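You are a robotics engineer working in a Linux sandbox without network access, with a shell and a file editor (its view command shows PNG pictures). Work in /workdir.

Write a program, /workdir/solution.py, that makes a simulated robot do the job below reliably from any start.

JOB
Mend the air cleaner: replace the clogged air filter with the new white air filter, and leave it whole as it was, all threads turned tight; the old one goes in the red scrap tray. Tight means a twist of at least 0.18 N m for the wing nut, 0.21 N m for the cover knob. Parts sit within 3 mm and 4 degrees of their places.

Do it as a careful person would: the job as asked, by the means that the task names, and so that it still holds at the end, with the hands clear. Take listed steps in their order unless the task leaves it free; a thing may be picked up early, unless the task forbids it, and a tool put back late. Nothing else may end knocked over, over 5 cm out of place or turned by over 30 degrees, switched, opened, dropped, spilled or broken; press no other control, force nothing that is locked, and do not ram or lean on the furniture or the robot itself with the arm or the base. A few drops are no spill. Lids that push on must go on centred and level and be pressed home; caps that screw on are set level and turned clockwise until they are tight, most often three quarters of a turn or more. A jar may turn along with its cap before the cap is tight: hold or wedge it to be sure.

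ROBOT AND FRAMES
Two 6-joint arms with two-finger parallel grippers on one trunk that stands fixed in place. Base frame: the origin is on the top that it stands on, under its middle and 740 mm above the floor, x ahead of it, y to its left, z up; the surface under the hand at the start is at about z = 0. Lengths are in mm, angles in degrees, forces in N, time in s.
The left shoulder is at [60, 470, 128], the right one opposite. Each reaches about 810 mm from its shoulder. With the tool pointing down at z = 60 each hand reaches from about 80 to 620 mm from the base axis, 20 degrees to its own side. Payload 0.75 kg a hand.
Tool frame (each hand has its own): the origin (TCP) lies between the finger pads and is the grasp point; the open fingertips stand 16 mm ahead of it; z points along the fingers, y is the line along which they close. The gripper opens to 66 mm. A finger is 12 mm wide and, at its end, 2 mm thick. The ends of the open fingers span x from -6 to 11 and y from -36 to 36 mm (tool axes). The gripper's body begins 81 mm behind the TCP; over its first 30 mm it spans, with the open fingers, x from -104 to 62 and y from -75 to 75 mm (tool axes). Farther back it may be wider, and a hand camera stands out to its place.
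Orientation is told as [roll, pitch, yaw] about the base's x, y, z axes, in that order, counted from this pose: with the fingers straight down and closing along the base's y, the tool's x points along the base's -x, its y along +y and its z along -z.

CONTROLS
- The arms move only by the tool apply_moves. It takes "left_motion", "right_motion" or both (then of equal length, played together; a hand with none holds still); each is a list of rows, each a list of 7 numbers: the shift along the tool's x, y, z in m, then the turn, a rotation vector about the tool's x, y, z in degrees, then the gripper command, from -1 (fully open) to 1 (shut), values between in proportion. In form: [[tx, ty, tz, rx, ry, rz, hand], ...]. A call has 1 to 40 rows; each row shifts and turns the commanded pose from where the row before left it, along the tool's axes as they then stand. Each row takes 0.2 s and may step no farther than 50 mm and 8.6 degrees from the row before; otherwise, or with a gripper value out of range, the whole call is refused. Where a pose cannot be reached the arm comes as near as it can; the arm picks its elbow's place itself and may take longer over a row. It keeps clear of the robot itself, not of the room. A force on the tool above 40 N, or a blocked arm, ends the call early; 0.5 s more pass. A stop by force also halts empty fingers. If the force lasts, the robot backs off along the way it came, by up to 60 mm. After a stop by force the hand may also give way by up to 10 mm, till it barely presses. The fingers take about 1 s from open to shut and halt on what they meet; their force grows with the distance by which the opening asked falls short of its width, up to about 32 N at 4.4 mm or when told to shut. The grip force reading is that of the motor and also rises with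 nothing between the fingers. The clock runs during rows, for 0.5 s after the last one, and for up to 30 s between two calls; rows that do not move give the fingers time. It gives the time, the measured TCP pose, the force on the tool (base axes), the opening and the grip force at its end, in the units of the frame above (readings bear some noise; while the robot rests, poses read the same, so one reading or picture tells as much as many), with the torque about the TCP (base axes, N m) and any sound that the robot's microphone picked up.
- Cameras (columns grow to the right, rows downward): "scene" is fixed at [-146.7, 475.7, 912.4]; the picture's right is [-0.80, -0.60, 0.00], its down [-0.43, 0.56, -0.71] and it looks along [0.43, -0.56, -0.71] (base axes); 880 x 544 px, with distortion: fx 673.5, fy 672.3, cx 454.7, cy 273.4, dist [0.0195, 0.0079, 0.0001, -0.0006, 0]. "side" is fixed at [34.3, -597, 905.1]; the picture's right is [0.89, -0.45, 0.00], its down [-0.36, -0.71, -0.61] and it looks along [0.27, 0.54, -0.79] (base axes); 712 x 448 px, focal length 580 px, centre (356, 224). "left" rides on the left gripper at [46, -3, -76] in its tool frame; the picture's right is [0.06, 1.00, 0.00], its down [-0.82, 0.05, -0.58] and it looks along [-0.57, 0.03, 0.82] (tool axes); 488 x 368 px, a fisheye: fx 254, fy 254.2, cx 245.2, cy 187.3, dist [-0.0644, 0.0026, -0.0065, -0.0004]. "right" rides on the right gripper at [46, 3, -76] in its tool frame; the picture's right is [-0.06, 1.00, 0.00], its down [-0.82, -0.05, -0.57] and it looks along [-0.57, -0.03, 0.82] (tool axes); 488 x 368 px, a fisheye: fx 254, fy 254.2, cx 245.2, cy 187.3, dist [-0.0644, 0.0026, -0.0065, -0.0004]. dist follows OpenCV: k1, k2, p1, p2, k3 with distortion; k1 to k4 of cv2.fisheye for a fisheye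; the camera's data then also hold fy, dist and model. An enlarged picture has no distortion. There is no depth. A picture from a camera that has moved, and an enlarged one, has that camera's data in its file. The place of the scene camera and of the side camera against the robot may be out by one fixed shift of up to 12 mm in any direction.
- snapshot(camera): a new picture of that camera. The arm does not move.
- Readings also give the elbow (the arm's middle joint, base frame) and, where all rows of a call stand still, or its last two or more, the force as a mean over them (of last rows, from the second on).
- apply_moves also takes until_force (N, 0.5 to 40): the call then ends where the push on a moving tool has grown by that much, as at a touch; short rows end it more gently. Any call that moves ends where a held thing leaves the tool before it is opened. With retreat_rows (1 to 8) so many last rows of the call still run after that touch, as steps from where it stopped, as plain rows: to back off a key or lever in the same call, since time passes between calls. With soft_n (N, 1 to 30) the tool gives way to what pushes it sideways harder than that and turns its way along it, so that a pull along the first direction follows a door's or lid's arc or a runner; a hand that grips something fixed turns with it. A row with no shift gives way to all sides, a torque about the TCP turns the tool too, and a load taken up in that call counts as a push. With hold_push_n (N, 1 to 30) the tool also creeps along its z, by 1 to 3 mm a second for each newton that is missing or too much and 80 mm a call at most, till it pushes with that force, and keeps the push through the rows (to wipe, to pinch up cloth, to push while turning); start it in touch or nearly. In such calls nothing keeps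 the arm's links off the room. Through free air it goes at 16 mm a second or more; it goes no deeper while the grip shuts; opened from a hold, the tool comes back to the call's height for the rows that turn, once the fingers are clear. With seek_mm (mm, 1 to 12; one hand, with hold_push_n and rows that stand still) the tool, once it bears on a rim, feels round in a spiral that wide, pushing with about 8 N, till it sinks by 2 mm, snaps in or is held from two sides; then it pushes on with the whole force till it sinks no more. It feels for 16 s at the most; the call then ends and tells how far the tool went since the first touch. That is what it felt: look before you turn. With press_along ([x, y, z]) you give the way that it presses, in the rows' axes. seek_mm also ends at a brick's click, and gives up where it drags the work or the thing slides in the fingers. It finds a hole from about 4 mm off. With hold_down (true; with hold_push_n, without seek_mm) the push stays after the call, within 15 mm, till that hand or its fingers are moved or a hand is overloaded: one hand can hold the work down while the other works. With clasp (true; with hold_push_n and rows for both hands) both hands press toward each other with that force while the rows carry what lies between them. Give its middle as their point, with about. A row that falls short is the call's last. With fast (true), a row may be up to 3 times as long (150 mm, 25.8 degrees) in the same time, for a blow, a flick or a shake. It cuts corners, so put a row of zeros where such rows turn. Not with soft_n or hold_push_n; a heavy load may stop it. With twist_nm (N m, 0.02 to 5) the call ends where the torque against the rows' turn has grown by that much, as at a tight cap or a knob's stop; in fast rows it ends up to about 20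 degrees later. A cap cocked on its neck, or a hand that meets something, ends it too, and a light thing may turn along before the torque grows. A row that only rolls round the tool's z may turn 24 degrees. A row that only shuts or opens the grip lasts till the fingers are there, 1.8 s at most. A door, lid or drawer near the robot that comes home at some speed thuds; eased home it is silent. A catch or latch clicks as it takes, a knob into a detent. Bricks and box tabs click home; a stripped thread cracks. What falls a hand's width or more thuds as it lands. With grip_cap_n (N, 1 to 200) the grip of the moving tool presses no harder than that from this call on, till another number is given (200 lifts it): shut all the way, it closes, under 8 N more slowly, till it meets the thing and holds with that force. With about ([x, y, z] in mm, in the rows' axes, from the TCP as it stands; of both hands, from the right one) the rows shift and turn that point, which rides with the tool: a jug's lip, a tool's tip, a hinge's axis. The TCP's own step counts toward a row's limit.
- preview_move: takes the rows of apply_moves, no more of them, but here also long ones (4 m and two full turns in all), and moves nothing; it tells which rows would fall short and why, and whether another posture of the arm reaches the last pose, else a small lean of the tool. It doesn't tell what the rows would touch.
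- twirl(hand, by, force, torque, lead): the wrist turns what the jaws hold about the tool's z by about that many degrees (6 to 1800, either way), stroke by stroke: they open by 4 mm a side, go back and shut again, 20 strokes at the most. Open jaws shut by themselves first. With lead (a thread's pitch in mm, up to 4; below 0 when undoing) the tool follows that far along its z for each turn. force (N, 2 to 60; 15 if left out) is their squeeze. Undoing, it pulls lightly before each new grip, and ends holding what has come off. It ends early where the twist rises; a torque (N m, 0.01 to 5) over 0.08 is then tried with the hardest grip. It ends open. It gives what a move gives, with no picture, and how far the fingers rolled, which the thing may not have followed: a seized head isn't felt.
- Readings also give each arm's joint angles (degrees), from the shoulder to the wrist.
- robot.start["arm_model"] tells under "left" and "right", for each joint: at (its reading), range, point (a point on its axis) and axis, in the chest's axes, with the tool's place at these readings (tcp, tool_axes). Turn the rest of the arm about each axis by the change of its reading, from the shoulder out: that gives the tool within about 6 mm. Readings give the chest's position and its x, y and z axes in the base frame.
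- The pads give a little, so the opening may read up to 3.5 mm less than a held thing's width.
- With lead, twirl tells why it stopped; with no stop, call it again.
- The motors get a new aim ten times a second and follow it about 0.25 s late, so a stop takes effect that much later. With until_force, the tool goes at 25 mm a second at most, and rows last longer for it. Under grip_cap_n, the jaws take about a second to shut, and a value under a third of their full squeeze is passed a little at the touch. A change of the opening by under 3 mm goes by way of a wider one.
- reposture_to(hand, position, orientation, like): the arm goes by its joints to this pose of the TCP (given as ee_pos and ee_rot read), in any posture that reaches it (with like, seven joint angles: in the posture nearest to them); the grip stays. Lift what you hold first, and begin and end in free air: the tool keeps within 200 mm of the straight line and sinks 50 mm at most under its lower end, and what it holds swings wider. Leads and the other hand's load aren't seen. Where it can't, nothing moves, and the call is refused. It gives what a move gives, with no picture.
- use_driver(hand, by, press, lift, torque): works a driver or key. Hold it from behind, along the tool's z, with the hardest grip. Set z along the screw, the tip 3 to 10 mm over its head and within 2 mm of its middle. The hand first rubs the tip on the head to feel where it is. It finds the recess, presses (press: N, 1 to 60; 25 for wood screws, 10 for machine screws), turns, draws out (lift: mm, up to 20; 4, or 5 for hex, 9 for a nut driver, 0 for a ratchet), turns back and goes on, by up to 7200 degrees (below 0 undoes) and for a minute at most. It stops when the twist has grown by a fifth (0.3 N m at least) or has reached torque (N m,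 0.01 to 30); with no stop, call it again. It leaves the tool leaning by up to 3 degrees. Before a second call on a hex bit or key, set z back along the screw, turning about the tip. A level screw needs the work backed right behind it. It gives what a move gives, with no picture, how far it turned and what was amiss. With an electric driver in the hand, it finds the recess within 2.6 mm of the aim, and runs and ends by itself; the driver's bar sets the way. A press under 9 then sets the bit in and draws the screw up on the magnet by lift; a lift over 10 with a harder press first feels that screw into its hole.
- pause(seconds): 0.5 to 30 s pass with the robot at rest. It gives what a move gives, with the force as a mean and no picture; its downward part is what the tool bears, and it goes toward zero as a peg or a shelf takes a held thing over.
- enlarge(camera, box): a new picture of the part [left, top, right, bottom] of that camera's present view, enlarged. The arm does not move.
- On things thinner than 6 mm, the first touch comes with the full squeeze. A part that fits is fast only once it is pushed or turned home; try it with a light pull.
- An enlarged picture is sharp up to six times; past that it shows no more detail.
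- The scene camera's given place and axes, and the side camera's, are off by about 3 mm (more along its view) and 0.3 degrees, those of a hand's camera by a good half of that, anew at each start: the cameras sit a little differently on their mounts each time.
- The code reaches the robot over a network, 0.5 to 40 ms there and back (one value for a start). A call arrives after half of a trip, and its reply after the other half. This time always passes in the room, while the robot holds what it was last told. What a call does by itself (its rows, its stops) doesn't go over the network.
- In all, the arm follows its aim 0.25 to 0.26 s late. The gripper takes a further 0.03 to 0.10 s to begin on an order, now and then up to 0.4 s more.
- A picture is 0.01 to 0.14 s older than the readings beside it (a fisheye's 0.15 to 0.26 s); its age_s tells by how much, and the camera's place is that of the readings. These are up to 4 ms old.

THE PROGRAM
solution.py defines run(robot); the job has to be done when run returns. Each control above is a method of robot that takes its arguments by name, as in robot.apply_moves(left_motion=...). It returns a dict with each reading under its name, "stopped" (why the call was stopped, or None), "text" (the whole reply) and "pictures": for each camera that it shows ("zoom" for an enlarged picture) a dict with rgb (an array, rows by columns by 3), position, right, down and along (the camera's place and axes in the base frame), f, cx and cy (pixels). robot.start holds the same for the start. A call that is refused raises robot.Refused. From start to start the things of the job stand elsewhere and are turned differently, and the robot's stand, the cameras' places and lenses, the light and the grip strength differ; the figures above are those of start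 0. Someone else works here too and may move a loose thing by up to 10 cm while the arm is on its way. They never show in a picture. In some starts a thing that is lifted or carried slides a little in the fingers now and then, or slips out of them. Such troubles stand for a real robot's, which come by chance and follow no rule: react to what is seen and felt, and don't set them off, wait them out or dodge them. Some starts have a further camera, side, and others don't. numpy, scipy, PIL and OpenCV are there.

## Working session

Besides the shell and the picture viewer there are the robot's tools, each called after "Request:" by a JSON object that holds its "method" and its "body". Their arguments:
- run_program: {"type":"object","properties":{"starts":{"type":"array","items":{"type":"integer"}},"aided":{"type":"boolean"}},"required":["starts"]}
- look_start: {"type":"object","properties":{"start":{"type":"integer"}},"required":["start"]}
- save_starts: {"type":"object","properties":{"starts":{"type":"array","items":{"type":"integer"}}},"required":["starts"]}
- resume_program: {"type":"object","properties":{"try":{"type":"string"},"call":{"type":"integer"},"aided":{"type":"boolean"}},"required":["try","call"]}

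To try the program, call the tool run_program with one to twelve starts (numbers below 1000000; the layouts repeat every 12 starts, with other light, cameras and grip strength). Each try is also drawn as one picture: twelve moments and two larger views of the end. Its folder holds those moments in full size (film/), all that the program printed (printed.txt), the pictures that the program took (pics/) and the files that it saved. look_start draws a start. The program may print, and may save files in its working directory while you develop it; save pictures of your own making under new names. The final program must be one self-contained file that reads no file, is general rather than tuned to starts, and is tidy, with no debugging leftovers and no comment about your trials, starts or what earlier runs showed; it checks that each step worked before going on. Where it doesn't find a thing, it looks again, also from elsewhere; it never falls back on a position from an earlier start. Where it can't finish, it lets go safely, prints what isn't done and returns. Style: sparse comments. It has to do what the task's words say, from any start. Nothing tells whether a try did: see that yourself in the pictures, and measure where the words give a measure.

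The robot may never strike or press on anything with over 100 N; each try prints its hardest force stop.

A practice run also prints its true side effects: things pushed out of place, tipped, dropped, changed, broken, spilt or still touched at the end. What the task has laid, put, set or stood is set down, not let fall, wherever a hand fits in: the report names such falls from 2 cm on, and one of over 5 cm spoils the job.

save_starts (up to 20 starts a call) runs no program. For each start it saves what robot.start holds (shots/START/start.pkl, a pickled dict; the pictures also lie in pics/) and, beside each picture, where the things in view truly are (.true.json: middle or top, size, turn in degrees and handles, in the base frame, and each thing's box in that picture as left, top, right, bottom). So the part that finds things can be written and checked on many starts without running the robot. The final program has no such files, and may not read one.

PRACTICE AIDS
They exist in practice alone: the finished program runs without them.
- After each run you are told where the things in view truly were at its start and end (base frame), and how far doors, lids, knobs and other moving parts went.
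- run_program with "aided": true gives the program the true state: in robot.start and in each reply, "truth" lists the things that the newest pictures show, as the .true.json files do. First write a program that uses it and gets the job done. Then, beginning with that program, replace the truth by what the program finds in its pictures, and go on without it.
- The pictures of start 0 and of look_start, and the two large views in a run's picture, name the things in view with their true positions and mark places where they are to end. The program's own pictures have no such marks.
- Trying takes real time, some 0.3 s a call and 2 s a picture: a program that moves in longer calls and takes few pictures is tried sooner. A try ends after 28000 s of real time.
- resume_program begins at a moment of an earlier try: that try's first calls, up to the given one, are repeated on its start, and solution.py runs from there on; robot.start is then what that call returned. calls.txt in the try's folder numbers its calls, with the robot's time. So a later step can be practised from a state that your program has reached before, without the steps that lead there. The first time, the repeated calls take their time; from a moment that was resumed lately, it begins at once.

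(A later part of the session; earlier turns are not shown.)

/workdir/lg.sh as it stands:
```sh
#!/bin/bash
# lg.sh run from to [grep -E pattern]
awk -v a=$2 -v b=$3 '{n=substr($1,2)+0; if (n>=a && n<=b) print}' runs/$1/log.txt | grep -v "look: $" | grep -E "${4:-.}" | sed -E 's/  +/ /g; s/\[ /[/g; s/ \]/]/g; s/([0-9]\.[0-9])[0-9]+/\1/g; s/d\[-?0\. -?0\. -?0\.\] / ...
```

```bash
cd /workdir && sed -n 1,420p src/e_job.py
```

```text
# ---------------------------------------------------------------- the job

@dataclass(eq=False)
class Part:
    name: str
    shape: list
    seat: float = 0             # height of its foot in the cleaner
    hold: float = 0             # height of the TCP above its foot
    width: float = 0            # between the fingers
    clear: float = OPEN         # opening of the fingers that clears it
    period: float = 0           # angle after which it is gripped alike; 0 if round
    play: float = 0             # angle by which it may lie turned between the fingers
    entry: float = STUD_TIP     # height of its foot when its hole begins to guide it
    bore: float = 0             # height of that hole above its foot
    pitch: float = 0
    thread: float = 0           # how far it rises before its thread lets go
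    torque: float = 0           # what the wrist must read when it is tight, friction included
    white: bool = None          # tells the two filters apart
    frame: np.ndarray = None

    @property
    def height(self):
        return max(points[:, 2].max() for points, _ in self.shape)

    @property
    def radius(self):
        return max(norm(points[:, :2]).max() for points, _ in self.shape)

    def yaws(self, step):
        return np.arange(0, self.period or 1, step)

    def match(self, view, guess, slack, reach=16):
        match = fit(view, self.shape, guess, slack, reach)
        if self.white is not None:
            top = view.pick(view.image, view.project(carry(match.frame, revolve((21, self.height)))))
            if self.white != (np.median(top) > 0.73 * np.percentile(view.image[::4, ::4], 75)):
                return Match(guess, 0.0)
        return match


BENCH = ((-60, -600), (600, 600))
WORK_RANGE = 565.0
# Below this height a loose thing may be in the way.
TALLEST = 100.0
# The middle of the fingers lies this far from the TCP along the tool's x.
PAD = 2.0


class Job:
    def __init__(self, robot):
        self.robot = robot
        self.hands = [Hand(robot, side) for side in ("left", "right")]
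        self.new = Part("new filter", NEW_FILTER, seat=72, hold=44, width=54, entry=82, white=True)
        self.old = Part("clogged filter", OLD_FILTER, seat=72, hold=44, width=54, white=False)
        self.plate = Part("filter plate", PLATE, seat=122, hold=19.5, width=22, clear=40)
        self.nut = Part("wing nut", NUT, seat=135, hold=21, width=15, clear=46, period=180, play=25,
                        pitch=1.25, thread=7.5, torque=0.33)
        self.cover = Part("cover", COVER, seat=72, hold=90, width=51, entry=87.5, bore=85)
        self.knob = Part("cover knob", KNOB, seat=160, hold=22, width=28, clear=44, period=60,
                         pitch=1.0, thread=7.0, torque=0.37)
        self.tray = Part("scrap tray", TRAY, period=180)
        fittings = [self.plate, self.nut, self.cover, self.knob]
        self.mounted = [self.old, *fittings]
        self.todo = [*((self.remove, part) for part in fittings[::-1]), (self.scrap, self.old),
                     *((self.install, part) for part in (self.new, *fittings)), (self.recheck, self.old)]
        self.relief = Relief()
        self.cleaner = self.worker = self.fallen = None

    # ---- finding things

    def overviews(self):
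        """Pictures of the bench, each with a way to make views: from the fixed cameras, then from the hands."""
        for camera in ("scene", "side"):
            if camera in self.robot.start["pictures"]:
                picture = self.robot.snapshot(camera=camera)["pictures"][camera]
                gains = white_balance(picture["rgb"])
                yield camera, picture, lambda shot: View(shot, gains, camera_pose(shot))
        for swing_in, reach in ((65, 330), (30, 260), (95, 280)):
            for hand in self.hands:
                yaw = -swing_in * np.sign(hand.shoulder[1])
                self.travel(hand, upright(hand.shoulder * [1, 1, 0], yaw) @ pose((reach, 0, 320), DOWN))
                hand.rest()
                yield hand.side, self.robot.snapshot(camera=hand.side)["pictures"][hand.side], hand.view

    def search(self, part, step, wanted=None):
        """Where on the bench a part stands. Any other place is preferred to the one where it was missed."""
        corners = np.vstack([points for points, _ in part.shape])
        slack, found = (10, 10, 3, 0.5, 0.5, 8), []
        for camera, picture, make_view in self.overviews():
            view = make_view(picture)
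            guesses = scan(view, part.shape, BENCH, step, part.yaws(15), wanted, 6)
            matches = [part.match(view, guess, slack, 8) for guess in guesses]
            for rank in np.argsort([0.04 * rank - match.quality for rank, match in enumerate(matches)])[:3]:
                guess = matches[rank].frame
                pixels = view.project(carry(guess, corners))
                middle, half = (pixels.min(0) + pixels.max(0)) / 2, np.ptp(pixels, axis=0).max() * 0.6 + 35
                box = np.clip([middle - half, middle + half], 0, view.size).astype(int).ravel().tolist()
                zoom = make_view(self.robot.enlarge(camera=camera, box=box)["pictures"]["zoom"])
                match = part.match(zoom, guess, slack, 4 * zoom.focal[0] / view.focal[0])
                if match.quality > FAIR:
                    found.append(upright(match.frame[:3, 3] * [1, 1, 0], bearing(match.frame[:3, 0])))
                    if part.frame is None or apart(found[-1], part.frame) > 25:
                        return found[-1]
        if found:
            return found[0]
        raise Failure(f"the {part.name} was not found")

    def find(self, part):
        colour = RED if part in (self.tray, self.cover) else None
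        part.frame = self.search(part, np.clip(part.radius / 8, 2.5, 9), colour)

    def assembly(self, unsure=None):
        """The cleaner's shape as it now stands."""
        shape = list(BASE)
        for part in self.mounted:
            if part not in self.in_hand():
                frame = upright(UP * part.seat) if part.frame is None else inverse(self.cleaner) @ part.frame
                shape += placed(blank(part.shape) if part is unsure else part.shape, frame)
        return shape if self.knob in self.mounted else shape + STUD

    def observe(self, hand, unsure=None):
        """Looks at the cleaner, and so learns where the hand truly is."""
        if hand.part:
            # A held part hides much of the cleaner, so the match keeps close to what the empty hand saw.
            hand.error = hand.error_when_empty
        view, shape = hand.look(), self.assembly(unsure)
        match = fit(view, shape, self.cleaner, (3, 3, 3, 1, 1, 1), 6 if hand.part else 12)
        if match.quality < GOOD and not hand.part:
            eye = pose(view.frame[:3, 3])
            guesses = [eye @ pose(rotation=turn(tilt)) @ inverse(eye) @ self.cleaner
                       for tilt in block(range(-9, 10, 3), range(-9, 10, 3), [0])]
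            match = best_fit(view, shape, [match.frame, *guesses], (15, 15, 10, 4, 4, 6), 20)
        if match.quality >= FAIR:
            hand.correct(view, self.cleaner @ inverse(match.frame))
        elif not hand.part:
            raise Mishap("the cleaner was not recognised")
        return view

    def inspect(self, hand, part):
        """Measures the topmost part on the stud. Returns how well it was seen."""
        view = self.observe(hand, unsure=part)
        if part is not self.knob:
            stud = revolve((3, part.frame[2, 3] + 0.6 * part.height), (3, STUD_TIP))
            view.hide(placed([Piece(stud, None)], self.cleaner))
        slack = (1, 1, 3, 1, 1, 10) if part.pitch else (2, 2, 3, 2, 2, 10)
        match = fit(view, part.shape, part.frame, slack, 12)
        if match.quality < SURE:
            guesses = [self.on_stud(part.seat + gap, yaw) for gap in (0, 4, 8) for yaw in part.yaws(15)]
            match = best([match, best_fit(view, part.shape, guesses, slack)])
        if match.quality >= FAIR:
            part.frame = match.frame
        return match.quality

    def gap(self, hand, part):
        """How far the topmost part stands above its seat."""
        if self.inspect(hand, part) < FAIR:
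            raise Mishap(f"the {part.name} was not seen on the stud")
        return part.frame[2, 3] - part.seat

    def spot(self, view, part, span):
        """The best match for a part that stands on the bench within span of where it was."""
        for other in self.loose():
            if apart(other.frame, part.frame) > other.radius:
                view.hide(placed(other.shape, other.frame))
        slack = (8, 8, 4, 2, 2, 10)
        match = part.match(view, part.frame, slack)
        if match.quality < SURE:
            area = part.frame[:2, 3] + [[-span], [span]]
            guesses = scan(view, part.shape, area, np.clip(part.radius / 9, 2, 7), part.yaws(15))
            match = best(part.match(view, guess, slack) for guess in [match.frame, *guesses])
        return match

    def sight(self, hand, part):
        """Brings the hand over a part on the bench and measures where it is."""
        lowest = max(part.hold, part.height + 16) + (hand.part.hold if hand.part else 0) + 20
        for _ in range(3):
            for height, span in ((lowest + part.radius / 2, 40), (lowest + 130, 125)):
                if hand.distance(part.frame[:3, 3]) > WORK_RANGE + 25:
                    raise Mishap(f"the {part.name} is out of the {hand.side} hand's reach")
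                self.travel(hand, shifted(self.grip_on_bench(hand, part), UP * (height - part.hold)))
                match = self.spot(hand.look(), part, span)
                if match.quality > GOOD:
                    moved = apart(match.frame, part.frame)
                    part.frame = match.frame
                    if span < 100 and moved < 30:
                        return
                    break
            else:
                self.retreat(hand)
                self.find(part)
        raise Mishap(f"the {part.name} was not seen from near")

    def in_tray(self, part):
        hand = self.reaching(self.worker, self.tray)
        self.sight(hand, self.tray)
        self.sight(self.reaching(hand, part), part)
        return (np.abs(inverse(self.tray.frame) @ part.frame)[:3, 3] < (40, 55, 14)).all()

    def survey(self):
        for camera in ("scene", "side"):
            picture = self.robot.start["pictures"].get(camera)
            if picture:
                self.relief.carve(View(picture, white_balance(picture["rgb"]), camera_pose(picture)))
        self.cleaner = self.search(Part("air cleaner", self.assembly(), period=360), 7, RED)
        for part in self.mounted:
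            part.frame = self.cleaner @ upright(UP * part.seat)
        self.find(self.new)
        self.find(self.tray)
        self.worker = self.nearest(self.cleaner)
        self.calibrate(self.worker)

    def calibrate(self, hand):
        """Looks all round from over the cleaner, to learn where the hand truly is and where there is room."""
        for wrist in (0, -120, 120):
            self.travel(hand, self.over_cleaner(hand, 235, wrist))
            view, shape = self.observe(hand), self.assembly()
            # Which end of the base is the long one is hard to tell from afar.
            ends = [self.cleaner, self.cleaner @ upright((0, 0, 0), 180)]
            self.cleaner = max(ends, key=lambda end: fit(view, shape, end, (3, 3, 3, 1, 1, 1), 12).quality)
            self.relief.carve(hand.view(self.robot.snapshot(camera=hand.side)["pictures"][hand.side]))

    # ---- getting about

    def nearest(self, frame):
        return min(self.hands, key=lambda hand: hand.distance(frame[:3, 3]))

    def other(self, hand):
        return self.hands[hand is self.hands[0]]

    def reaching(self, hand, part):
        """This hand if it reaches the part, else the nearest one."""
        return hand if hand.distance(part.frame[:3, 3]) <= WORK_RANGE else self.nearest(part.frame)

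    def in_hand(self):
        return [hand.part for hand in self.hands]

    def loose(self):
        parts = (self.tray, self.new, self.old, self.plate, self.nut, self.cover, self.knob)
        return [part for part in parts if part.frame is not None and part not in self.mounted + self.in_hand()]

    def heights(self, margin, without=None):
        shapes = [placed(part.shape, part.frame) for part in self.loose() if part is not without]
        if self.cleaner is not None:
            shapes.append(placed(self.assembly(), self.cleaner))
        return self.relief.heights(sum(shapes, []), margin)

    def travel(self, hand, target):
        """Goes to the target over whatever lies between, with the other hand out of the way."""
        if target is not hand.home and apart(self.other(hand).pose, self.other(hand).home) > 40:
            self.retreat(self.other(hand))
        start, end = hand.pose[:3, 3], target[:3, 3]
        foot = -hand.part.hold if hand.part else -16
        if apart(hand.pose, target) > 25 or abs(hand.wrist_at(target) - hand.wrist) > 30:
            underside = revolve((0, foot), (20, foot), (40, foot), (60, 15), (80, 45), (100, 81), (128, 81), n=24)
            swept = np.linspace(start, end, 40)[:, None] * [1, 1, 0] + underside
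            level = np.clip((self.heights(10)(swept) - underside[:, 2]).max() + 20, TALLEST - foot, 300)
            if start[2] < level - 3:
                hand.move(shifted(hand.pose, UP * (level - start[2])))
            above = shifted(target, UP * max(0, max(level, start[2] - 60) - end[2]))
            hand.turn_to(above)
            hand.move(above)
        unsure = min(TALLEST - foot, hand.pose[2, 3]) - end[2]
        hand.move(shifted(target, UP * max(unsure, 0)))
        if unsure > 0 and hand.feel(-unsure, force=11):
            self.relief.occupy(end, 40, TALLEST)
            hand.rise(40)
            raise Mishap(f"something is in the {hand.side} hand's way")

    def retreat(self, hand):
        self.travel(hand, hand.home)

    def on_stud(self, height, yaw=0.0):
        return upright(self.cleaner[:3, 3] + UP * height, yaw)

    def over_cleaner(self, hand, height, wrist=None):
        """A tool pose on the stud's axis, by default with the camera where it sees most of the base."""
        heading = bearing(self.cleaner[:3, 3] - hand.shoulder)
        if wrist is None:
            wrist = np.clip(wrap(heading - bearing(self.cleaner[:3, 1])), -110, 110)
        return self.on_stud(height, heading - wrist) @ pose(rotation=DOWN)

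    def hover(self, hand, part):
        """Brings the open hand over the topmost part on the stud."""
        hand.opening = OPEN
        self.travel(hand, self.over_cleaner(hand, max(part.frame[2, 3] + part.height + 40, STUD_TIP + 25)))

    def grips(self, hand, part, frame):
        """The tool poses, within the wrist's range, that grip a part at this frame."""
        options = [frame @ upright(UP * part.hold, yaw) @ pose((PAD, 0, 0), DOWN)
                   for yaw in np.arange(0, 360, part.period or 15)]
        return [grip for grip in options if abs(hand.wrist_at(grip)) < 160]

    def crowding(self, hulls, without=None):
        """How deep the points of each hull lie in or near things."""
        return sum(weight * np.clip(self.heights(margin, without)(hulls) - hulls[..., 2], 0, 30).sum(-1)
                   for margin, weight in ((0, 4), (15, 1.5), (35, 0.5)))

    def roomiest(self, hand, tools, without=None):
        crowding = self.crowding(np.array([carry(tool, HAND_HULL) for tool in tools]), without)
        return tools[np.argmin(crowding + [abs(hand.wrist_at(tool)) / 10 + 22 * tilt_of(tool) for tool in tools])]

    def grip_on_bench(self, hand, part):
        """The roomiest grip on a loose part. Outside the tray, the tool may lean away from something tall."""
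        place, yaw = part.frame[:3, 3], bearing(part.frame[:3, 0])
        grips = self.grips(hand, part, upright(place, yaw))
        if apart(part.frame, self.tray.frame) > self.tray.radius:
            leans = [pose(8 * UP, turn((0, angle, 0))) @ pose(-8 * UP) for angle in (-20, 20)]
            for play in {-part.play, 0, part.play}:
                grips += [grip @ lean for grip in self.grips(hand, part, upright(place, yaw + play)) for lean in leans]
        return self.roomiest(hand, grips, part)

    def free_place(self, part, hands, near):
        """A bare place on the bench where these hands can set a part down and take it up again."""
        places = block(np.arange(100, 490, 10), np.arange(-500, 510, 10), [0])
        for hand in hands:
            places = places[(hand.distance(places) > 220) & (hand.distance(places) < WORK_RANGE)]
        places = places[self.heights(part.radius + 5)(places) == 0]
        if not len(places):
            raise Failure(f"there is no room to set the {part.name} down")
        hulls = [carry(upright(UP * part.hold, yaw) @ pose(rotation=DOWN), HAND_HULL) for yaw in range(0, 360, 15)]
        reach = hands[0].distance(places)
        cost = norm(places - near) + 0.3 * reach + 2 * np.maximum(reach - 490, 0)
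        cost += self.crowding(places[:, None, None] + hulls).min(1)
        cost += sum(120 * (self.heights(part.radius + margin)(places) > 0) for margin in (15, 25, 40))
        # The strip that both hands reach is kept free for passing parts over.
        cost += 150 * (self.other(hands[0]).distance(places) < WORK_RANGE + 50 + 1.5 * part.height)
        return places[np.argmin(cost)]

    # ---- handling parts

    def grip(self, hand, part, target):
        """Closes on a part from wherever the open hand stands over it."""
        if hand.pose[2, 3] > target[2, 3] + 5:
            above = target @ pose(-UP * (part.height + 22 - part.hold))
            hand.opening = part.clear
            hand.turn_to(above)
            hand.approach(above)
            hand.feel(target[2, 3] - hand.pose[2, 3], force=8, way=target[:3, 2])
            if hand.pose[2, 3] > target[2, 3] + 4:
                hand.rise(30)
                raise Mishap(f"the fingers did not get round the {part.name}")
        else:
            hand.turn_to(target)
            if norm(change_between(hand.pose, target) * [1, 1, 0.7, 0.5, 0.5, 0.1]) > 1.5:
                hand.approach(target, 0.9)
        if not hand.close_on(part):
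            hand.rise(30)
            raise Mishap(f"the fingers missed the {part.name}")

    def pick_up(self, hand, part):
        hand.opening = OPEN
        self.sight(hand, part)
        self.grip(hand, part, self.grip_on_bench(hand, part))
        hand.rise(20)

    def set_down(self, hand, place):
        part = hand.part
        options = [hand.tool_for(upright(place, yaw)) for yaw in range(0, 360, 15)]
        tool = self.roomiest(hand, [option for option in options if abs(hand.wrist_at(option)) < 150])
        yaw = bearing((tool @ hand.grasp)[:3, 0])
        self.travel(hand, shifted(tool, UP * 45))
        hand.look()
        hand.approach(hand.tool_for(upright(place + UP * 22, yaw)), 2.5)
        if not hand.feel(-50) or hand.held[2, 3] > place[2] + 14:
            self.relief.occupy(place, 30, 30)
            hand.rise(30)
            raise Mishap(f"the {part.name} did not come to stand")
        hand.release()
        hand.rise(part.height - part.hold + 45)

    def fetch(self, hand, part):
        """Gets a loose part into this hand; the other hand brings it over if it is out of reach."""
        helper = self.other(hand)
        if part not in self.in_hand() and hand.distance(part.frame[:3, 3]) > WORK_RANGE:
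            self.pick_up(helper, part)
        if helper.part is part:
            self.set_down(helper, self.free_place(part, [hand, helper], part.frame[:3, 3] * [1, 0, 0]))
        if hand.part is not part:
            self.pick_up(hand, part)
        if tilt_of(hand.grasp) > 12:
            self.set_down(hand, self.free_place(part, [hand], self.cleaner[:3, 3]))
            self.pick_up(hand, part)

    def grip_on_stud(self, hand, part, wrist):
        """Grips the topmost part with the wrist as near to this angle as can be."""
        frame = part.frame
        if tilt_of(frame) < 6:
            centre = self.cleaner[:3, 3] if part.pitch else carry(frame, UP * part.hold)
            frame = upright([*centre[:2], frame[2, 3]], bearing(frame[:3, 0]))
        grips = self.grips(hand, part, frame)
        self.grip(hand, part, min(grips, key=lambda grip: abs(hand.wrist_at(grip) - wrist)))

    def undo(self, hand, part, turns):
        while turns > 0:
            self.grip_on_stud(hand, part, WRIST_SPAN)
            angle = WRIST_SPAN + hand.wrist
            hand.roll(-angle, rise=angle / 360 * part.pitch)
            hand.release()
            self.gap(hand, part)
            turns -= (angle - part.play) / 360

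    def take_off(self, part):
        """Lifts the topmost part off the stud, undoing its thread first if it has one."""
        hand = self.worker
        self.hover(hand, part)
        gap = self.gap(hand, part)
        if part.pitch:
            self.undo(hand, part, max(part.thread - max(gap, 0), 0) / part.pitch + 0.5)
        for force in (13, 17, 21):
            self.grip_on_stud(hand, part, hand.wrist_at(self.over_cleaner(hand, 0)))
            hand.rise(4)
            if not hand.feel(10, force):
                break
            hand.rise(-4)
            hand.release()
            self.gap(hand, part)
            self.undo(hand, part, 1 if part.pitch else 0)
        else:
            raise Mishap(f"the {part.name} does not come off")
```

```bash
cd /workdir && sed -n '421,$p' src/e_job.py; cat devtail.py; cat build.py
```

```text
        hand.rise(STUD_TIP + 18 - hand.held[2, 3])
        self.mounted.remove(part)

    def line_up(self, hand, target, tolerance):
        """Brings the held part to the target, till its hole is seen within tolerance of the target's axis."""
        for _ in range(4):
            hand.approach(hand.tool_for(target), 0.4)
            self.observe(hand)
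            if apart(hand.held @ pose(UP * hand.part.bore), target) < tolerance and tilt_of(hand.held) < 1.2:
                break

    def put_on(self, part):
        """Lowers the held part over the stud till it rests."""
        hand = self.worker
        yaw = bearing((self.over_cleaner(hand, 0) @ hand.grasp)[:3, 0])
        self.travel(hand, hand.tool_for(self.on_stud(STUD_TIP + 25, yaw)))
        self.observe(hand)
        if part.entry < STUD_TIP:
            self.line_up(hand, self.on_stud(STUD_TIP + 7, yaw), 2)
            if hand.feel(part.entry + 10 - STUD_TIP, force=11):
                hand.rise(15)
                raise Mishap(f"something is in the {part.name}'s way")
        for x, y in ((0, 0), (0, 0), (2, 0), (-2, 0), (0, 2), (0, -2)):
            target = shifted(self.on_stud(part.entry + 7, yaw), (x, y, 0))
            self.line_up(hand, target, 0.6)
            hand.feel(part.seat - part.entry - 19)
            if hand.held[2, 3] < part.seat + part.thread + 2.5:
                hand.release()
                self.mounted.append(part)
                return
            hand.move(hand.tool_for(shifted(target, 5 * UP)))
        raise Mishap(f"the {part.name} does not go onto the stud")

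    def tighten(self, part):
        """Screws a part down. Returns the torque that it held, or 0 if it never came tight."""
        hand = self.worker
        turns = self.gap(hand, part) / part.pitch + 3
        while turns > 0:
            self.grip_on_stud(hand, part, -WRIST_SPAN)
            hand.rise(-2)
            angle = WRIST_SPAN - hand.wrist
            stopped = hand.roll(angle, rise=-angle / 360 * part.pitch, rate=10, twist_nm=part.torque - 0.05)
            torque = hand.twist_to(part.torque) if stopped else 0
            hand.release()
            if torque >= part.torque:
                return torque
            hand.rise(2)
            self.gap(hand, part)
            turns -= angle / 360
        return 0

    # ---- the steps; each goes on from whatever state a mishap has left

    def remove(self, part):
        hand = self.worker
        if part in self.mounted:
            self.take_off(part)
        if hand.part:
            self.set_down(hand, self.free_place(part, [hand], self.cleaner[:3, 3]))

    def scrap(self, part):
        if part in self.mounted:
            self.take_off(part)
        hand = self.reaching(self.worker, self.tray)
        self.fetch(hand, part)
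        self.sight(hand, self.tray)
        self.set_down(hand, self.tray.frame[:3, 3] + 4 * UP)
        if not self.in_tray(part):
            raise Mishap(f"the {part.name} is not in the tray")

    def recheck(self, part):
        """Someone may have moved the scrapped part in the meantime."""
        if part in self.in_hand() or not self.in_tray(part):
            self.scrap(part)

    def install(self, part):
        hand = self.worker
        if part in self.mounted:
            self.hover(hand, part)
        else:
            self.fetch(hand, part)
            self.put_on(part)
        torque = self.tighten(part) if part.pitch else 0
        hand.rise(30)
        self.hover(hand, part)
        off = np.hypot(self.gap(hand, part), apart(part.frame, self.cleaner))
        if torque < part.torque or off > 2.5 or tilt_of(part.frame) > 3:
            self.take_off(part)
            raise Mishap(f"the {part.name} did not sit right")
        print(f"{part.name}: {off:.1f} mm off its seat" + (f", tight at {torque:.2f} N m" if torque else ""))

    def recover(self):
        """Lets go of what is on the stud, and finds a part that has slipped out of the fingers."""
        for hand in self.hands:
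            part = hand.part
            if hand.slipped:
                hand.rest(1.0)
                hand.girth, hand.slipped = hand.width, False
                on_stud = apart(hand.pose, self.cleaner) < 15 and hand.pose[2, 3] < STUD_TIP + 16
                if hand.width < 2 or on_stud:
                    hand.release()
                    hand.rise(25)
                    self.fallen = hand, part
            elif part in self.mounted:
                hand.feel(part.seat - hand.held[2, 3] - 5)
                hand.release()
        if self.fallen:
            self.locate(*self.fallen)
            self.fallen = None

    def locate(self, hand, part):
        """Looks for a fallen part on the stud, then on the bench."""
        yaw = bearing(part.frame[:3, 0])
        below = upright(part.frame[:3, 3] * [1, 1, 0], yaw)
        if apart(below, self.cleaner) < 25:
            part.frame = self.on_stud(part.seat + 10, yaw)
            self.mounted = [*(other for other in self.mounted if other is not part), part]
            self.hover(hand, part)
            if self.inspect(hand, part) > GOOD:
                return
            self.mounted.remove(part)
        part.frame = below
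        if apart(below, self.cleaner) < 130:
            self.retreat(hand)
            self.find(part)
        self.sight(self.reaching(hand, part), part)

    def persist(self, step, *args):
        for _ in range(6):
            try:
                self.recover()
                return step(*args)
            except Mishap as mishap:
                print(f"Trying again: {mishap}")
        raise Failure("too many tries went wrong")

    def mend(self):
        if self.worker is None:
            self.persist(self.survey)
        while self.todo:
            self.persist(*self.todo[0])
            del self.todo[0]

    def withdraw(self):
        """Sets down what is held and takes the hands clear."""
        for hand in self.hands:
            with suppress(Failure, Mishap, self.robot.Refused):
                if hand.part and not hand.slipped and hand.part not in self.mounted:
                    self.set_down(hand, self.free_place(hand.part, [hand], hand.pose[:3, 3]))
            with suppress(Mishap, self.robot.Refused):
                if hand.part and not hand.slipped:
                    hand.feel(-hand.held[2, 3] - 10)
            if hand.part:
                hand.release()
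        for hand in self.hands:
            with suppress(Mishap, self.robot.Refused):
                self.retreat(hand)


def run(robot):
    job = Job(robot)
    try:
        job.mend()
    except (Failure, robot.Refused) as failure:
        print(f"Stopped: {failure}.")
        print("Not done:", ", ".join(f"{step.__name__} the {part.name}" for step, part in job.todo))
    job.withdraw()


# ================================================================ development only
import sys, time, pickle, traceback, os, zlib
np.set_printoptions(precision=2, suppress=True, linewidth=200)
_print = print
_L = {"n": 0, "t": 0, "truth": {}, "views": 0}
def log(*a):
    with open("log.txt", "a") as f: _print(f"[{_L['n']} {_L['t']:.0f}]", *a, file=f)
def show(F): return f"{F[:3,3]} tilt {np.degrees(F[:2,2])} yaw {bearing(F[:3,0]):.1f}"
_TN = {"new filter": "white air filter", "clogged filter": "clogged air filter", "cover": "air cleaner cover", "scrap tray": "red scrap tray"}
def tru(part):
    t = _L["truth"].get(_TN.get(part.name, part.name))
    if not t or "centre" not in t: return ""
    return f"TRUE {t['centre'][:2]} foot {t['foot_top_z'][0]} yaw {t['yaw']} tilt {t['tilt']}"
class Proxy:
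    def __init__(s, r): s.r = r; s.start = r.start; s.Refused = r.Refused
    def __getattr__(s, name):
        def call(**kw):
            rep = getattr(s.r, name)(**kw); _L["n"] += 1; _L["t"] = rep.get("t", _L["t"]); _L["rep"] = rep
            for t in rep.get("truth") or []: _L["truth"][t["name"]] = t
            if name == "apply_moves":
                k = "left" if "left_motion" in kw else "right"; rows = np.array(kw[k + "_motion"])
                g = {a: b for a, b in kw.items() if "motion" not in a}
                log(f"      {k[0]} {len(rows)} rows d{rows[:,:3].sum(0)*1000} r{rows[:,5].sum():.0f} {g or ''} p{rep[k+'_ee_pos']} q6 {rep[k+'_joint angles'][-1]} F{rep[k+'_force']} T{rep[k+'_ft_torque'][2]*100:.0f} w{rep[k+'_gripper_width']}", rep["stopped"] or "",
                    "")
            odd = [l for l in rep.get("text", "").split("\n") if any(x in l.lower() for x in ("sound", "heard", "short", "click", "thud", "crack"))]
            if odd: log("NOTE", *odd)
            return rep
        return call
_fit = fit
_best = best
def best(ms):
    ms = list(ms); m = _best(ms); _L["q"] = f"q{m.quality*100:.0f} view {_L['n']} (best of {len(ms)})"; return m
def _cur(): return _L.get("view")
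def _wrap(cls, name, after=None):
    f = getattr(cls, name)
    def g(self, *a, **k):
        d = [x.name if isinstance(x, Part) else x.side if isinstance(x, Hand) else "" if isinstance(x, (np.ndarray, list, View)) else x for x in a]
        if after is None: log(f"> {name}", *d)
        r = f(self, *a, **k)
        if after: log(f"  {name}:", after(self, r, *a))
        return r
    g.__name__ = name; setattr(cls, name, g)
def _keep(view, shape, m, kind):
    if not hasattr(view, "id"):
        _L["views"] += 1; view.id = _L["n"]
    os.makedirs("fits", exist_ok=True)
    _L.setdefault("fits", {}).setdefault(view.id, []).append(([(np.float32(a), b) for a, b in shape], m.frame, m.quality, np.packbits(view.hidden), view.frame))
    pickle.dump(dict(fits=_L["fits"][view.id], focal=view.focal, centre=view.centre, truth=dict(_L["truth"]), image=cv2.imencode(".png", np.uint8(np.clip(view.image + .5, 0, 255)))[1]), open(f"fits/{view.id:04d}.pkl", "wb"))
    _L["q"] = f"q{m.quality*100:.0f} view {view.id}"
def fit(view, shape, guess, slack, reach=16):
    m = _fit(view, shape, guess, slack, reach)
    if reach != 8: _keep(view, shape, m, "fit")
    return m
def best_fit(view, shape, guesses, slack, reach=16):
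    m = max((_fit(view, shape, g, slack, reach) for g in guesses), key=lambda m: m.quality); _keep(view, shape, m, "best"); _L["q"] += " (wide)"; return m
for _n in ("take_off", "remove", "install", "scrap", "fetch", "pick_up", "put_on", "undo", "sight", "find", "retreat", "set_down", "locate", "withdraw"): _wrap(Job, _n)
_wrap(Job, "search", lambda s, r, *a: f"{a[0].name} {show(r)} {_L['q']}")
_wrap(Job, "observe", lambda s, r, h, *a: f"err {h.error} {_L['q']}" + (f" held {show(inverse(s.cleaner) @ h.pose @ h.grasp)}" if h.part else ""))
_wrap(Job, "inspect", lambda s, r, h, p, *a: f"{p.name} {show(inverse(s.cleaner) @ p.frame)} {_L['q']} {tru(p)}")
_wrap(Job, "spot", lambda s, r, v, p, *a: f"{p.name} {show(r.frame)} {_L['q']} {tru(p)}")
_wrap(Job, "calibrate", lambda s, r, h: f"eye shifts {np.array(h.eye_shifts).round(1).tolist()} err {h.error}")
_wrap(Job, "free_place", lambda s, r, *a: r)
_wrap(Hand, "look", lambda s, r: f"in hand {show(inverse(s.grasp))} {_L['q']} {tru(s.part)}" if s.part else "")
_wrap(Hand, "approach", lambda s, r, t, *a: f"miss {change_between(s.pose, t)} lag {s.lag}")
_wrap(Hand, "feel", lambda s, r, *a: f"{r} z {s.pose[2,3]:.1f}" + (f" foot {s.held[2,3]:.1f}" if s.part else ""))
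_wrap(Hand, "twist_to", lambda s, r, *a: f"{r:.2f}")
_wrap(Job, "tighten", lambda s, r, p: f"{p.name} {r:.2f}")
def print(*a): log("PRINT", *a); _print(*a)
_PARTS = ("new", "old", "plate", "nut", "cover", "knob", "tray")
_HF = ("aim", "home", "reading", "opening", "width", "twist", "eye", "eye_shifts", "gains", "error", "error_when_empty", "lag", "grasp", "girth", "slipped")
def _dump(j):
    nm = {id(getattr(j, n)): n for n in _PARTS}; st = {k: v for k, v in j.robot.start.items() if k not in ("text", "truth")}
    st["pictures"] = {c: {**p, "rgb": None} for c, p in st["pictures"].items()}
    d = dict(v=1, start=st, frames={n: getattr(j, n).frame for n in _PARTS}, mounted=[nm[id(p)] for p in j.mounted], top=np.int16(j.relief.top), cleaner=j.cleaner, worker=j.hands.index(j.worker), todo=len(j.todo),
             hands=[{**{f: getattr(h, f) for f in _HF}, "part": nm.get(id(h.part))} for h in j.hands], n=_L["n"], fallen=j.fallen and (j.hands.index(j.fallen[0]), nm[id(j.fallen[1])]))
    os.makedirs("states", exist_ok=True); open(f"states/{_L['n']:04d}.z", "wb").write(zlib.compress(pickle.dumps(d)))
_recover, _init = Job.recover, Job.__init__
def _rec(j):
    if j.worker: _dump(j)
    _recover(j)
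Job.recover = _rec
def _ini(j, robot):
    d = pickle.loads(zlib.decompress(_STATE)) if "_STATE" in globals() else None
    if d: robot.start = d["start"]
    _init(j, robot)
    if not d: return
    for n in _PARTS: getattr(j, n).frame = d["frames"][n]
    j.mounted = [getattr(j, n) for n in d["mounted"]]; j.relief.top = np.float64(d["top"]); j.cleaner = d["cleaner"]; j.worker = j.hands[d["worker"]]; j.todo = j.todo[-d["todo"] - ("v" not in d):]
    for h, s in zip(j.hands, d["hands"]): vars(h).update({"error_when_empty": s["error"], **s}, part=s["part"] and getattr(j, s["part"]))
    j.fallen = d["fallen"] and (j.hands[d["fallen"][0]], getattr(j, d["fallen"][1])); _L["n"] = d["n"]
Job.__init__ = _ini
_run = run
def run(robot):
    t0 = time.process_time()
    try:
        (experiment if "experiment" in globals() else _run)(Proxy(robot))
    except Exception:
        log(traceback.format_exc()); _print(traceback.format_exc().strip().split("\n")[-1][:200])
    _print("calls", _L["n"], "t", _L["t"], "cpu", round(time.process_time() - t0))
import glob,sys
s=''.join(open(f).read() for f in sorted(glob.glob('/workdir/src/*.py')))
if 'final' not in sys.argv:
    s+=open('/workdir/devtail.py').read()
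    for a in sys.argv[1:]: s+=f'\n_STATE = {open(a,"rb").read()!r}\n' if a.endswith('.z') else open(a).read()
open('/workdir/solution.py','w').write(s)
compile(s,'solution.py','exec')
```

```bash
cd /workdir && ls runs | tail -15; W=200 ./lg.sh 028_start148 280 345 | cut -c1-220 | head -120
```

```text
025_start143
026_start140
027_start142
028_start144
028_start145
028_start146
028_start147
028_start148
028_start149
028_start150
028_start151
028_start152
028_start153
028_start154
028_start155
[280 392] observe: err [-9.2 -12.7 2.4 2.6 1.9 -3.1] q90
[280 392] inspect: wing nut [0.0 0.0 141.7] tilt [-0.0 0.0] yaw 17.4 q90 
[281 395] r 8 r180 p[266.9,-281.0,161.5] q6 24.3 F[0.2,1.0,-1.7] T0 w45.8 
[282 396] r 1 p[267.2,-281.2,161.6] q6 25.0 F[0.5,0.3,-0.2] T-3 w13.6 
[283 397] r 1 d[-0.0 -0.1 -3.9] p[266.5,-281.3,162.4] q6 25.1 F[0.0,-0.7,-3.0] T4 w13.6 
[284 398] r 4 d[-0.1 -0.4 -9.9] {'until_force': np.float64(13.0)} p[267.0,-281.5,171.3] q6 25.0 F[0.6,0.6,-4.5] T-1 w13.6 
[285 399] r 2 d[-0.0 -0.0 -1.1] {'until_force': np.float64(13.0)} p[267.1,-281.4,171.6] q6 25.0 F[0.4,-0.1,-4.2] T2 w13.6 
[286 400] r 2 d[-0.0 -0.0 -0.8] {'until_force': np.float64(13.0)} p[267.6,-281.3,173.0] q6 24.9 F[0.4,0.7,-4.1] T3 w13.6 
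[286 400] feel: False z 175.5 foot 153.2
[287 401] r 4 d[-0.5 -1.7 -37.2] p[267.0,-281.7,209.2] q6 24.5 F[-0.1,1.2,-3.6] T1 w13.6 
[287 401] free_place: [170. -170. 0.]
[287 401] > set_down right 
[288 402] r 2 d[0.6 -2.4 -30.4] p[266.9,-282.0,242.8] q6 24.4 F[-3.2,-1.7,-3.2] T2 w13.6 
[289 404] r 4 r-76 p[266.7,-282.1,244.3] q6 -51.3 F[-1.1,-0.7,-3.7] T4 w13.6 
[290 406] r 7 d[-145.4 45.5 -8.2] r-27 p[181.2,-158.4,243.0] q6 -52.3 F[-1.0,-4.6,-4.0] T-1 w13.6 
[291 408] r 6 d[-6.8 -0.0 129.8] p[180.6,-157.8,119.0] q6 -51.3 F[-0.1,-0.6,2.9] T-2 w13.6 
[292 410] r 12 d[-2.8 -0.0 53.6] {'until_force': np.float64(11.0)} p[181.0,-154.8,63.8] q6 -50.5 F[-0.1,-0.3,2.2] T-1 w13.6 
[292 410] feel: False z 66.3 foot 44.0
[294 412] look: in hand [2.9 0.0 21.6] tilt [-1.3 1.2] yaw 180.0 q81 
[295 413] r 5 d[-2.7 0.3 23.5] p[178.2,-152.9,40.5] q6 -49.3 F[-0.5,1.6,2.2] T-5 w13.6 
[295 413] approach: miss [-0.5 -1.8 0.6 -0.0 0.1 0.2] lag [-0.2 -2.1 -7.8 0.1 0.4 0.1]
[296 415] r 12 d[-3.7 -1.0 49.8] {'until_force': np.float64(5.0)} p[178.9,-153.2,18.2] q6 -49.2 F[-0.2,1.1,-0.9] T4 w13.9 STOP7 the force on the tool changed by as much as was asked
[297 416] r 7 d[-2.1 -0.5 27.6] {'until_force': np.float64(5.0)} p[178.9,-153.5,18.2] q6 -49.3 F[1.1,0.8,0.1] T2 w13.6 STOP2 the force on the tool changed by as much as was asked
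[297 416] feel: True z 20.7 foot -1.0
[298 417] r 1 p[179.1,-153.7,18.2] q6 -49.4 F[1.3,2.4,-1.2] T2 w45.8 
[299 419] r 5 d[3.1 0.8 -41.7] p[177.3,-159.1,53.1] q6 -50.0 F[0.4,0.7,-4.7] T3 w45.8 
[299 419] > remove filter plate
[299 419] > take_off filter plate
[300 421] r 6 d[19.0 8.9 -174.7] p[177.2,-160.0,227.3] q6 -51.8 F[0.4,0.3,-2.9] T-3 w65.8 
[301 422] r 5 d[143.6 -37.4 10.7] r30 p[268.5,-280.9,234.7] q6 -48.6 F[3.5,4.3,3.4] T-6 w65.8 
[302 423] r 2 d[-2.1 1.1 48.4] p[266.0,-283.2,188.8] q6 -48.5 F[3.1,3.0,2.4] T-1 w65.8 
[304 424] observe: err [-9.3 -11.3 2.8 2.4 2.1 -2.7] q90
[304 424] inspect: filter plate [-0.0 0.0 122.6] tilt [0.0 0.1] yaw 0.0 q90 
[305 426] r 6 d[-2.5 0.8 40.1] p[263.3,-282.0,151.8] q6 -47.0 F[0.4,0.0,2.8] T-1 w39.6 
[306 428] r 5 d[-1.3 -2.1 -3.0] p[266.0,-280.4,155.0] q6 -47.0 F[0.5,1.6,2.5] T-6 w39.6 
[307 429] r 5 d[-0.0 0.4 0.0] p[265.9,-280.8,155.7] q6 -46.9 F[-0.2,0.5,2.6] T-3 w39.6 
[308 431] r 5 d[-0.3 0.3 0.5] p[265.8,-278.3,154.9] q6 -46.3 F[0.1,1.5,3.2] T-4 w39.6 
[309 432] r 5 d[1.5 0.4 0.0] p[265.4,-279.0,153.7] q6 -46.8 F[1.0,2.3,2.6] T-3 w39.6 
[309 432] approach: miss [-0.0 -1.4 1.1 0.1 -0.0 -0.1] lag [0.5 -2.8 -4.7 0.1 0.3 0.1]
[310 434] r 4 d[-0.6 0.4 14.3] {'until_force': np.float64(8.0)} p[265.9,-279.7,140.1] q6 -46.8 F[0.3,0.8,3.4] T-3 w39.6 
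[310 434] feel: False z 142.9
[311 435] r 1 p[265.4,-279.6,139.2] q6 -46.9 F[-1.1,-1.3,2.3] T-1 w20.9 
[312 436] r 1 d[0.1 -0.1 -3.9] p[264.7,-280.5,139.6] q6 -46.9 F[-1.6,1.0,-4.2] T5 w20.9 
[313 437] r 4 d[0.4 -0.2 -9.9] {'until_force': np.float64(13.0)} p[264.7,-280.3,146.7] q6 -47.0 F[3.4,5.2,-6.6] T1 w20.9 
[314 438] r 2 d[0.1 -0.0 -2.9] {'until_force': np.float64(13.0)} p[264.6,-280.2,149.2] q6 -47.0 F[2.1,3.1,-5.3] T1 w20.9 
[314 438] feel: False z 152.0 foot 132.7
[315 440] r 6 d[2.4 -1.7 -57.7] p[265.1,-281.7,204.8] q6 -47.9 F[1.1,0.8,-5.2] T-1 w20.9 
[315 440] free_place: [260. -140. 0.]
[315 440] > set_down right 
[316 441] r 2 d[3.7 -0.4 -32.1] p[265.5,-284.5,240.9] q6 -48.6 F[-1.2,-1.1,-4.0] T2 w20.9 
[317 441] r 1 r16 p[265.5,-284.3,241.9] q6 -32.6 F[1.3,0.4,-1.0] T-3 w0.0 
[317 441] NOTE heard: thud
[317 441] PRINT Trying again: the filter plate slipped
[319 444] r 1 p[265.1,-283.8,242.2] q6 -32.4 F[-1.6,-0.7,-2.5] T1 w40.0 
[320 445] r 3 d[1.3 -0.6 -24.9] p[264.1,-284.4,266.1] q6 -32.7 F[-3.0,-2.3,-3.5] T-2 w40.0 
[320 445] > locate right filter plate
[321 447] r 3 d[-2.9 1.8 76.9] r-16 p[265.9,-283.4,191.5] q6 -47.4 F[2.6,3.1,2.6] T-2 w66.0 
[323 448] observe: err [-9.3 -11.2 2.8 2.2 2.0 -2.7] q89
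[323 448] inspect: filter plate [0.2 1.5 116.0] tilt [-0.4 1.1] yaw -14.7 q68 (best of 2) 
[323 448] > remove filter plate
[323 448] > take_off filter plate
[324 449] r 1 d[0.1 -0.0 0.0] p[265.7,-283.6,190.6] q6 -47.4 F[3.0,2.9,2.4] T-4 w66.0 
[326 450] observe: err [-9.5 -11.7 2.9 2.4 2.0 -2.7] q88
[326 450] inspect: filter plate [0.2 1.4 116.1] tilt [-0.4 0.9] yaw 1.4 q68 (best of 2) 
[327 452] r 6 d[-6.0 0.9 46.2] r-1 p[264.9,-278.2,149.4] q6 -47.5 F[-0.5,1.2,2.9] T-5 w40.0 
[328 453] r 5 d[0.2 -0.6 1.2] p[266.2,-279.2,147.1] q6 -48.3 F[-0.4,0.7,2.7] T-4 w40.0 
[329 455] r 5 d[-0.5 0.3 -0.8] p[265.0,-279.2,146.8] q6 -48.2 F[0.6,1.6,3.3] T0 w40.0 
[330 456] r 5 d[-0.4 -0.4 -1.0] p[265.8,-277.0,149.2] q6 -47.3 F[-0.2,2.1,3.7] T-3 w40.0 
[331 458] r 5 d[0.9 0.2 0.7] p[266.7,-278.8,147.3] q6 -48.4 F[0.1,-0.8,1.7] T-1 w40.0 
[331 458] approach: miss [-1.1 0.3 0.9 -0.0 -0.0 -0.2] lag [0.2 -2.8 -4.1 0.0 0.3 0.1]
[332 459] r 4 d[-0.6 0.4 14.5] {'until_force': np.float64(8.0)} p[266.9,-278.6,137.0] q6 -48.3 F[0.7,0.1,2.8] T0 w40.3 STOP4 the force on the tool changed by as much as was asked
[333 460] r 2 d[-0.1 0.1 4.2] {'until_force': np.float64(8.0)} p[266.8,-278.5,137.0] q6 -48.3 F[-0.4,-1.2,1.4] T-2 w40.0 STOP2 the force on the tool changed by as much as was asked
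[333 460] feel: True z 139.9
[334 462] r 4 d[1.2 -0.8 -29.9] p[265.8,-279.9,161.8] q6 -48.3 F[0.8,0.1,-3.4] T1 w40.0 
[334 462] PRINT Trying again: the fingers did not get round the filter plate
[334 462] > remove filter plate
[334 462] > take_off filter plate
[335 463] r 1 d[4.4 0.4 -23.7] r2 p[264.1,-285.2,183.1] q6 -48.2 F[0.2,1.5,-3.7] T5 w66.0 
[337 464] observe: err [-9.4 -11.0 3.0 2.1 2.1 -2.8] q86
[337 464] inspect: filter plate [0.3 1.8 116.0] tilt [-0.0 0.6] yaw -3.3 q69 (best of 2) 
[338 466] r 6 d[-5.1 0.8 46.3] r3 p[266.9,-279.1,147.2] q6 -43.6 F[0.0,0.8,2.7] T2 w40.0 
[339 468] r 5 d[-0.2 0.8 -0.8] p[266.2,-276.9,149.1] q6 -43.7 F[-0.2,0.8,3.1] T-4 w40.0 
[340 469] r 5 d[1.3 0.2 0.8] p[264.5,-278.8,146.8] q6 -43.6 F[0.5,1.5,3.1] T-1 w40.0 
[341 471] r 5 d[0.1 -0.9 -0.8] p[265.4,-277.6,148.4] q6 -43.3 F[0.1,0.5,1.8] T-4 w40.0 
[342 472] r 5 d[0.9 -0.3 0.3] p[265.8,-280.8,145.9] q6 -44.1 F[1.9,2.5,2.5] T-1 w40.0 
[343 474] r 5 d[-1.2 -0.0 -1.5] p[266.6,-278.5,148.4] q6 -43.6 F[0.5,0.6,2.5] T-3 w40.0 
[343 474] approach: miss [-0.7 -0.4 -0.4 -0.1 0.1 0.1] lag [-0.0 -4.0 -2.3 -0.3 0.8 -0.2]
[344 476] r 5 d[-0.6 0.4 15.8] {'until_force': np.float64(8.0)} p[266.3,-279.2,137.2] q6 -43.5 F[-1.4,-1.7,-1.5] T0 w39.8 STOP5 the force on the tool changed by as much as was asked
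[345 477] r 2 d[-0.1 0.1 4.6] {'until_force': np.float64(8.0)} p[266.3,-279.0,137.2] q6 -43.4 F[-0.7,-2.5,-0.1] T5 w40.0 STOP2 the force on the tool changed by as much as was asked
[345 477] feel: True z 140.3
```

```bash
cd /workdir && grep -n "PRINT" runs/028_start151/log.txt; cat lg.sh; cat ed.py; cat sv.py | head -40
```

```text
548:[438 612] PRINT new filter: 1.1 mm off its seat
626:[498 692] PRINT filter plate: 1.0 mm off its seat
785:[630 862] PRINT Trying again: the wing nut slipped
959:[777 1077] PRINT wing nut: 0.9 mm off its seat, tight at 0.38 N m
1014:[819 1132] PRINT cover: 1.4 mm off its seat
1157:[936 1319] PRINT cover knob: 1.0 mm off its seat, tight at 0.43 N m
#!/bin/bash
# lg.sh run from to [grep -E pattern]
awk -v a=$2 -v b=$3 '{n=substr($1,2)+0; if (n>=a && n<=b) print}' runs/$1/log.txt | grep -v "look: $" | grep -E "${4:-.}" | sed -E 's/  +/ /g; s/\[ /[/g; s/ \]/]/g; s/([0-9]\.[0-9])[0-9]+/\1/g; s/d\[-?0\. -?0\. -?0\.\] //; s/ r-?0 / /; s/ view [0-9]+//; s/stopped in row ([0-9]+) \([a-z]+ hand\): /STOP\1 /; s/; the commanded pose.*//; s/, /,/g; s/ rows//' | cut -c1-${W:-170}
def sub(f,*pairs):
    p='/workdir/'+f; s=open(p).read()
    for a,b in zip(pairs[::2],pairs[1::2]):
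        assert s.count(a)==1,(s.count(a),a); s=s.replace(a,b)
    open(p,'w').write(s)
def between(f,a,b,new):
    p='/workdir/'+f; s=open(p).read(); i=s.index(a); j=s.index(b,i+1) if b else len(s); open(p,'w').write(s[:i]+new+s[j:])
"""sv.py run id... : overlays of the fits of these views"""
from dv import *
def loadfit(run,i):
    d=pickle.load(open(f'/workdir/runs/{run}/fits/{int(i):04d}.pkl','rb'))
    im=cv2.imdecode(d['image'],1); v=View(dict(rgb=im,f=d['focal'][0],fy=d['focal'][1],cx=d['centre'][0]+.5,cy=d['centre'][1]+.5),1.0,np.eye(4))
    d['fits']=[([Piece(np.float64(a),b) for a,b in s],F,q,np.unpackbits(h)[:im.shape[0]*im.shape[1]].reshape(im.shape[:2]),vf) for s,F,q,h,vf in d['fits']]
    return v,d
def draw(run,i,scale=1,crop=None):
    v,d=loadfit(run,i); im=cv2.resize((255*(v.image/255)**.75).astype(np.uint8),None,fx=scale,fy=scale,interpolation=cv2.INTER_CUBIC)
    last={}
    for f in d['fits']: last[len(f[0]),len(f[0][0][0])]=f
    for s,F,q,h,vf in last.values():
        v.hidden=h; v.frame=vf; p,px,n,c=model_edges(v,s,F)
        if not len(p): continue
        o,st=nearest_edges(v,px,n,c,3)
        for u,oo,ss in zip(px,o,st): cv2.circle(im,tuple(int(x) for x in ((u+.5)*scale-.5)*8),6,(0,255,0) if abs(oo)<1 and ss>1.5 else (0,80,255),-1,cv2.LINE_AA,3)
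    if crop: im=im[int(crop[1]*scale):int(crop[3]*scale),int(crop[0]*scale):int(crop[2]*scale)].copy()
    cv2.putText(im,f"{run} {i} "+' '.join(f'{f[2]:.2f}' for f in last.values()),(3,16),0,.55,(255,255,0),1,cv2.LINE_AA)
    return im
if __name__=='__main__':
    ims=[];sc=1;crop=None;h=400;cols=4
    for a in sys.argv[1:]:
        if 'start' in a: run=a
        elif a=='z': sc=2; crop=(124,220,364,460); h=480
        elif a[0]=='h': h=int(a[1:])
        elif a[0]=='c': cols=int(a[1:])
        else: ims.append(draw(run,a,sc,crop))
    sheet(ims,cols,h)
```

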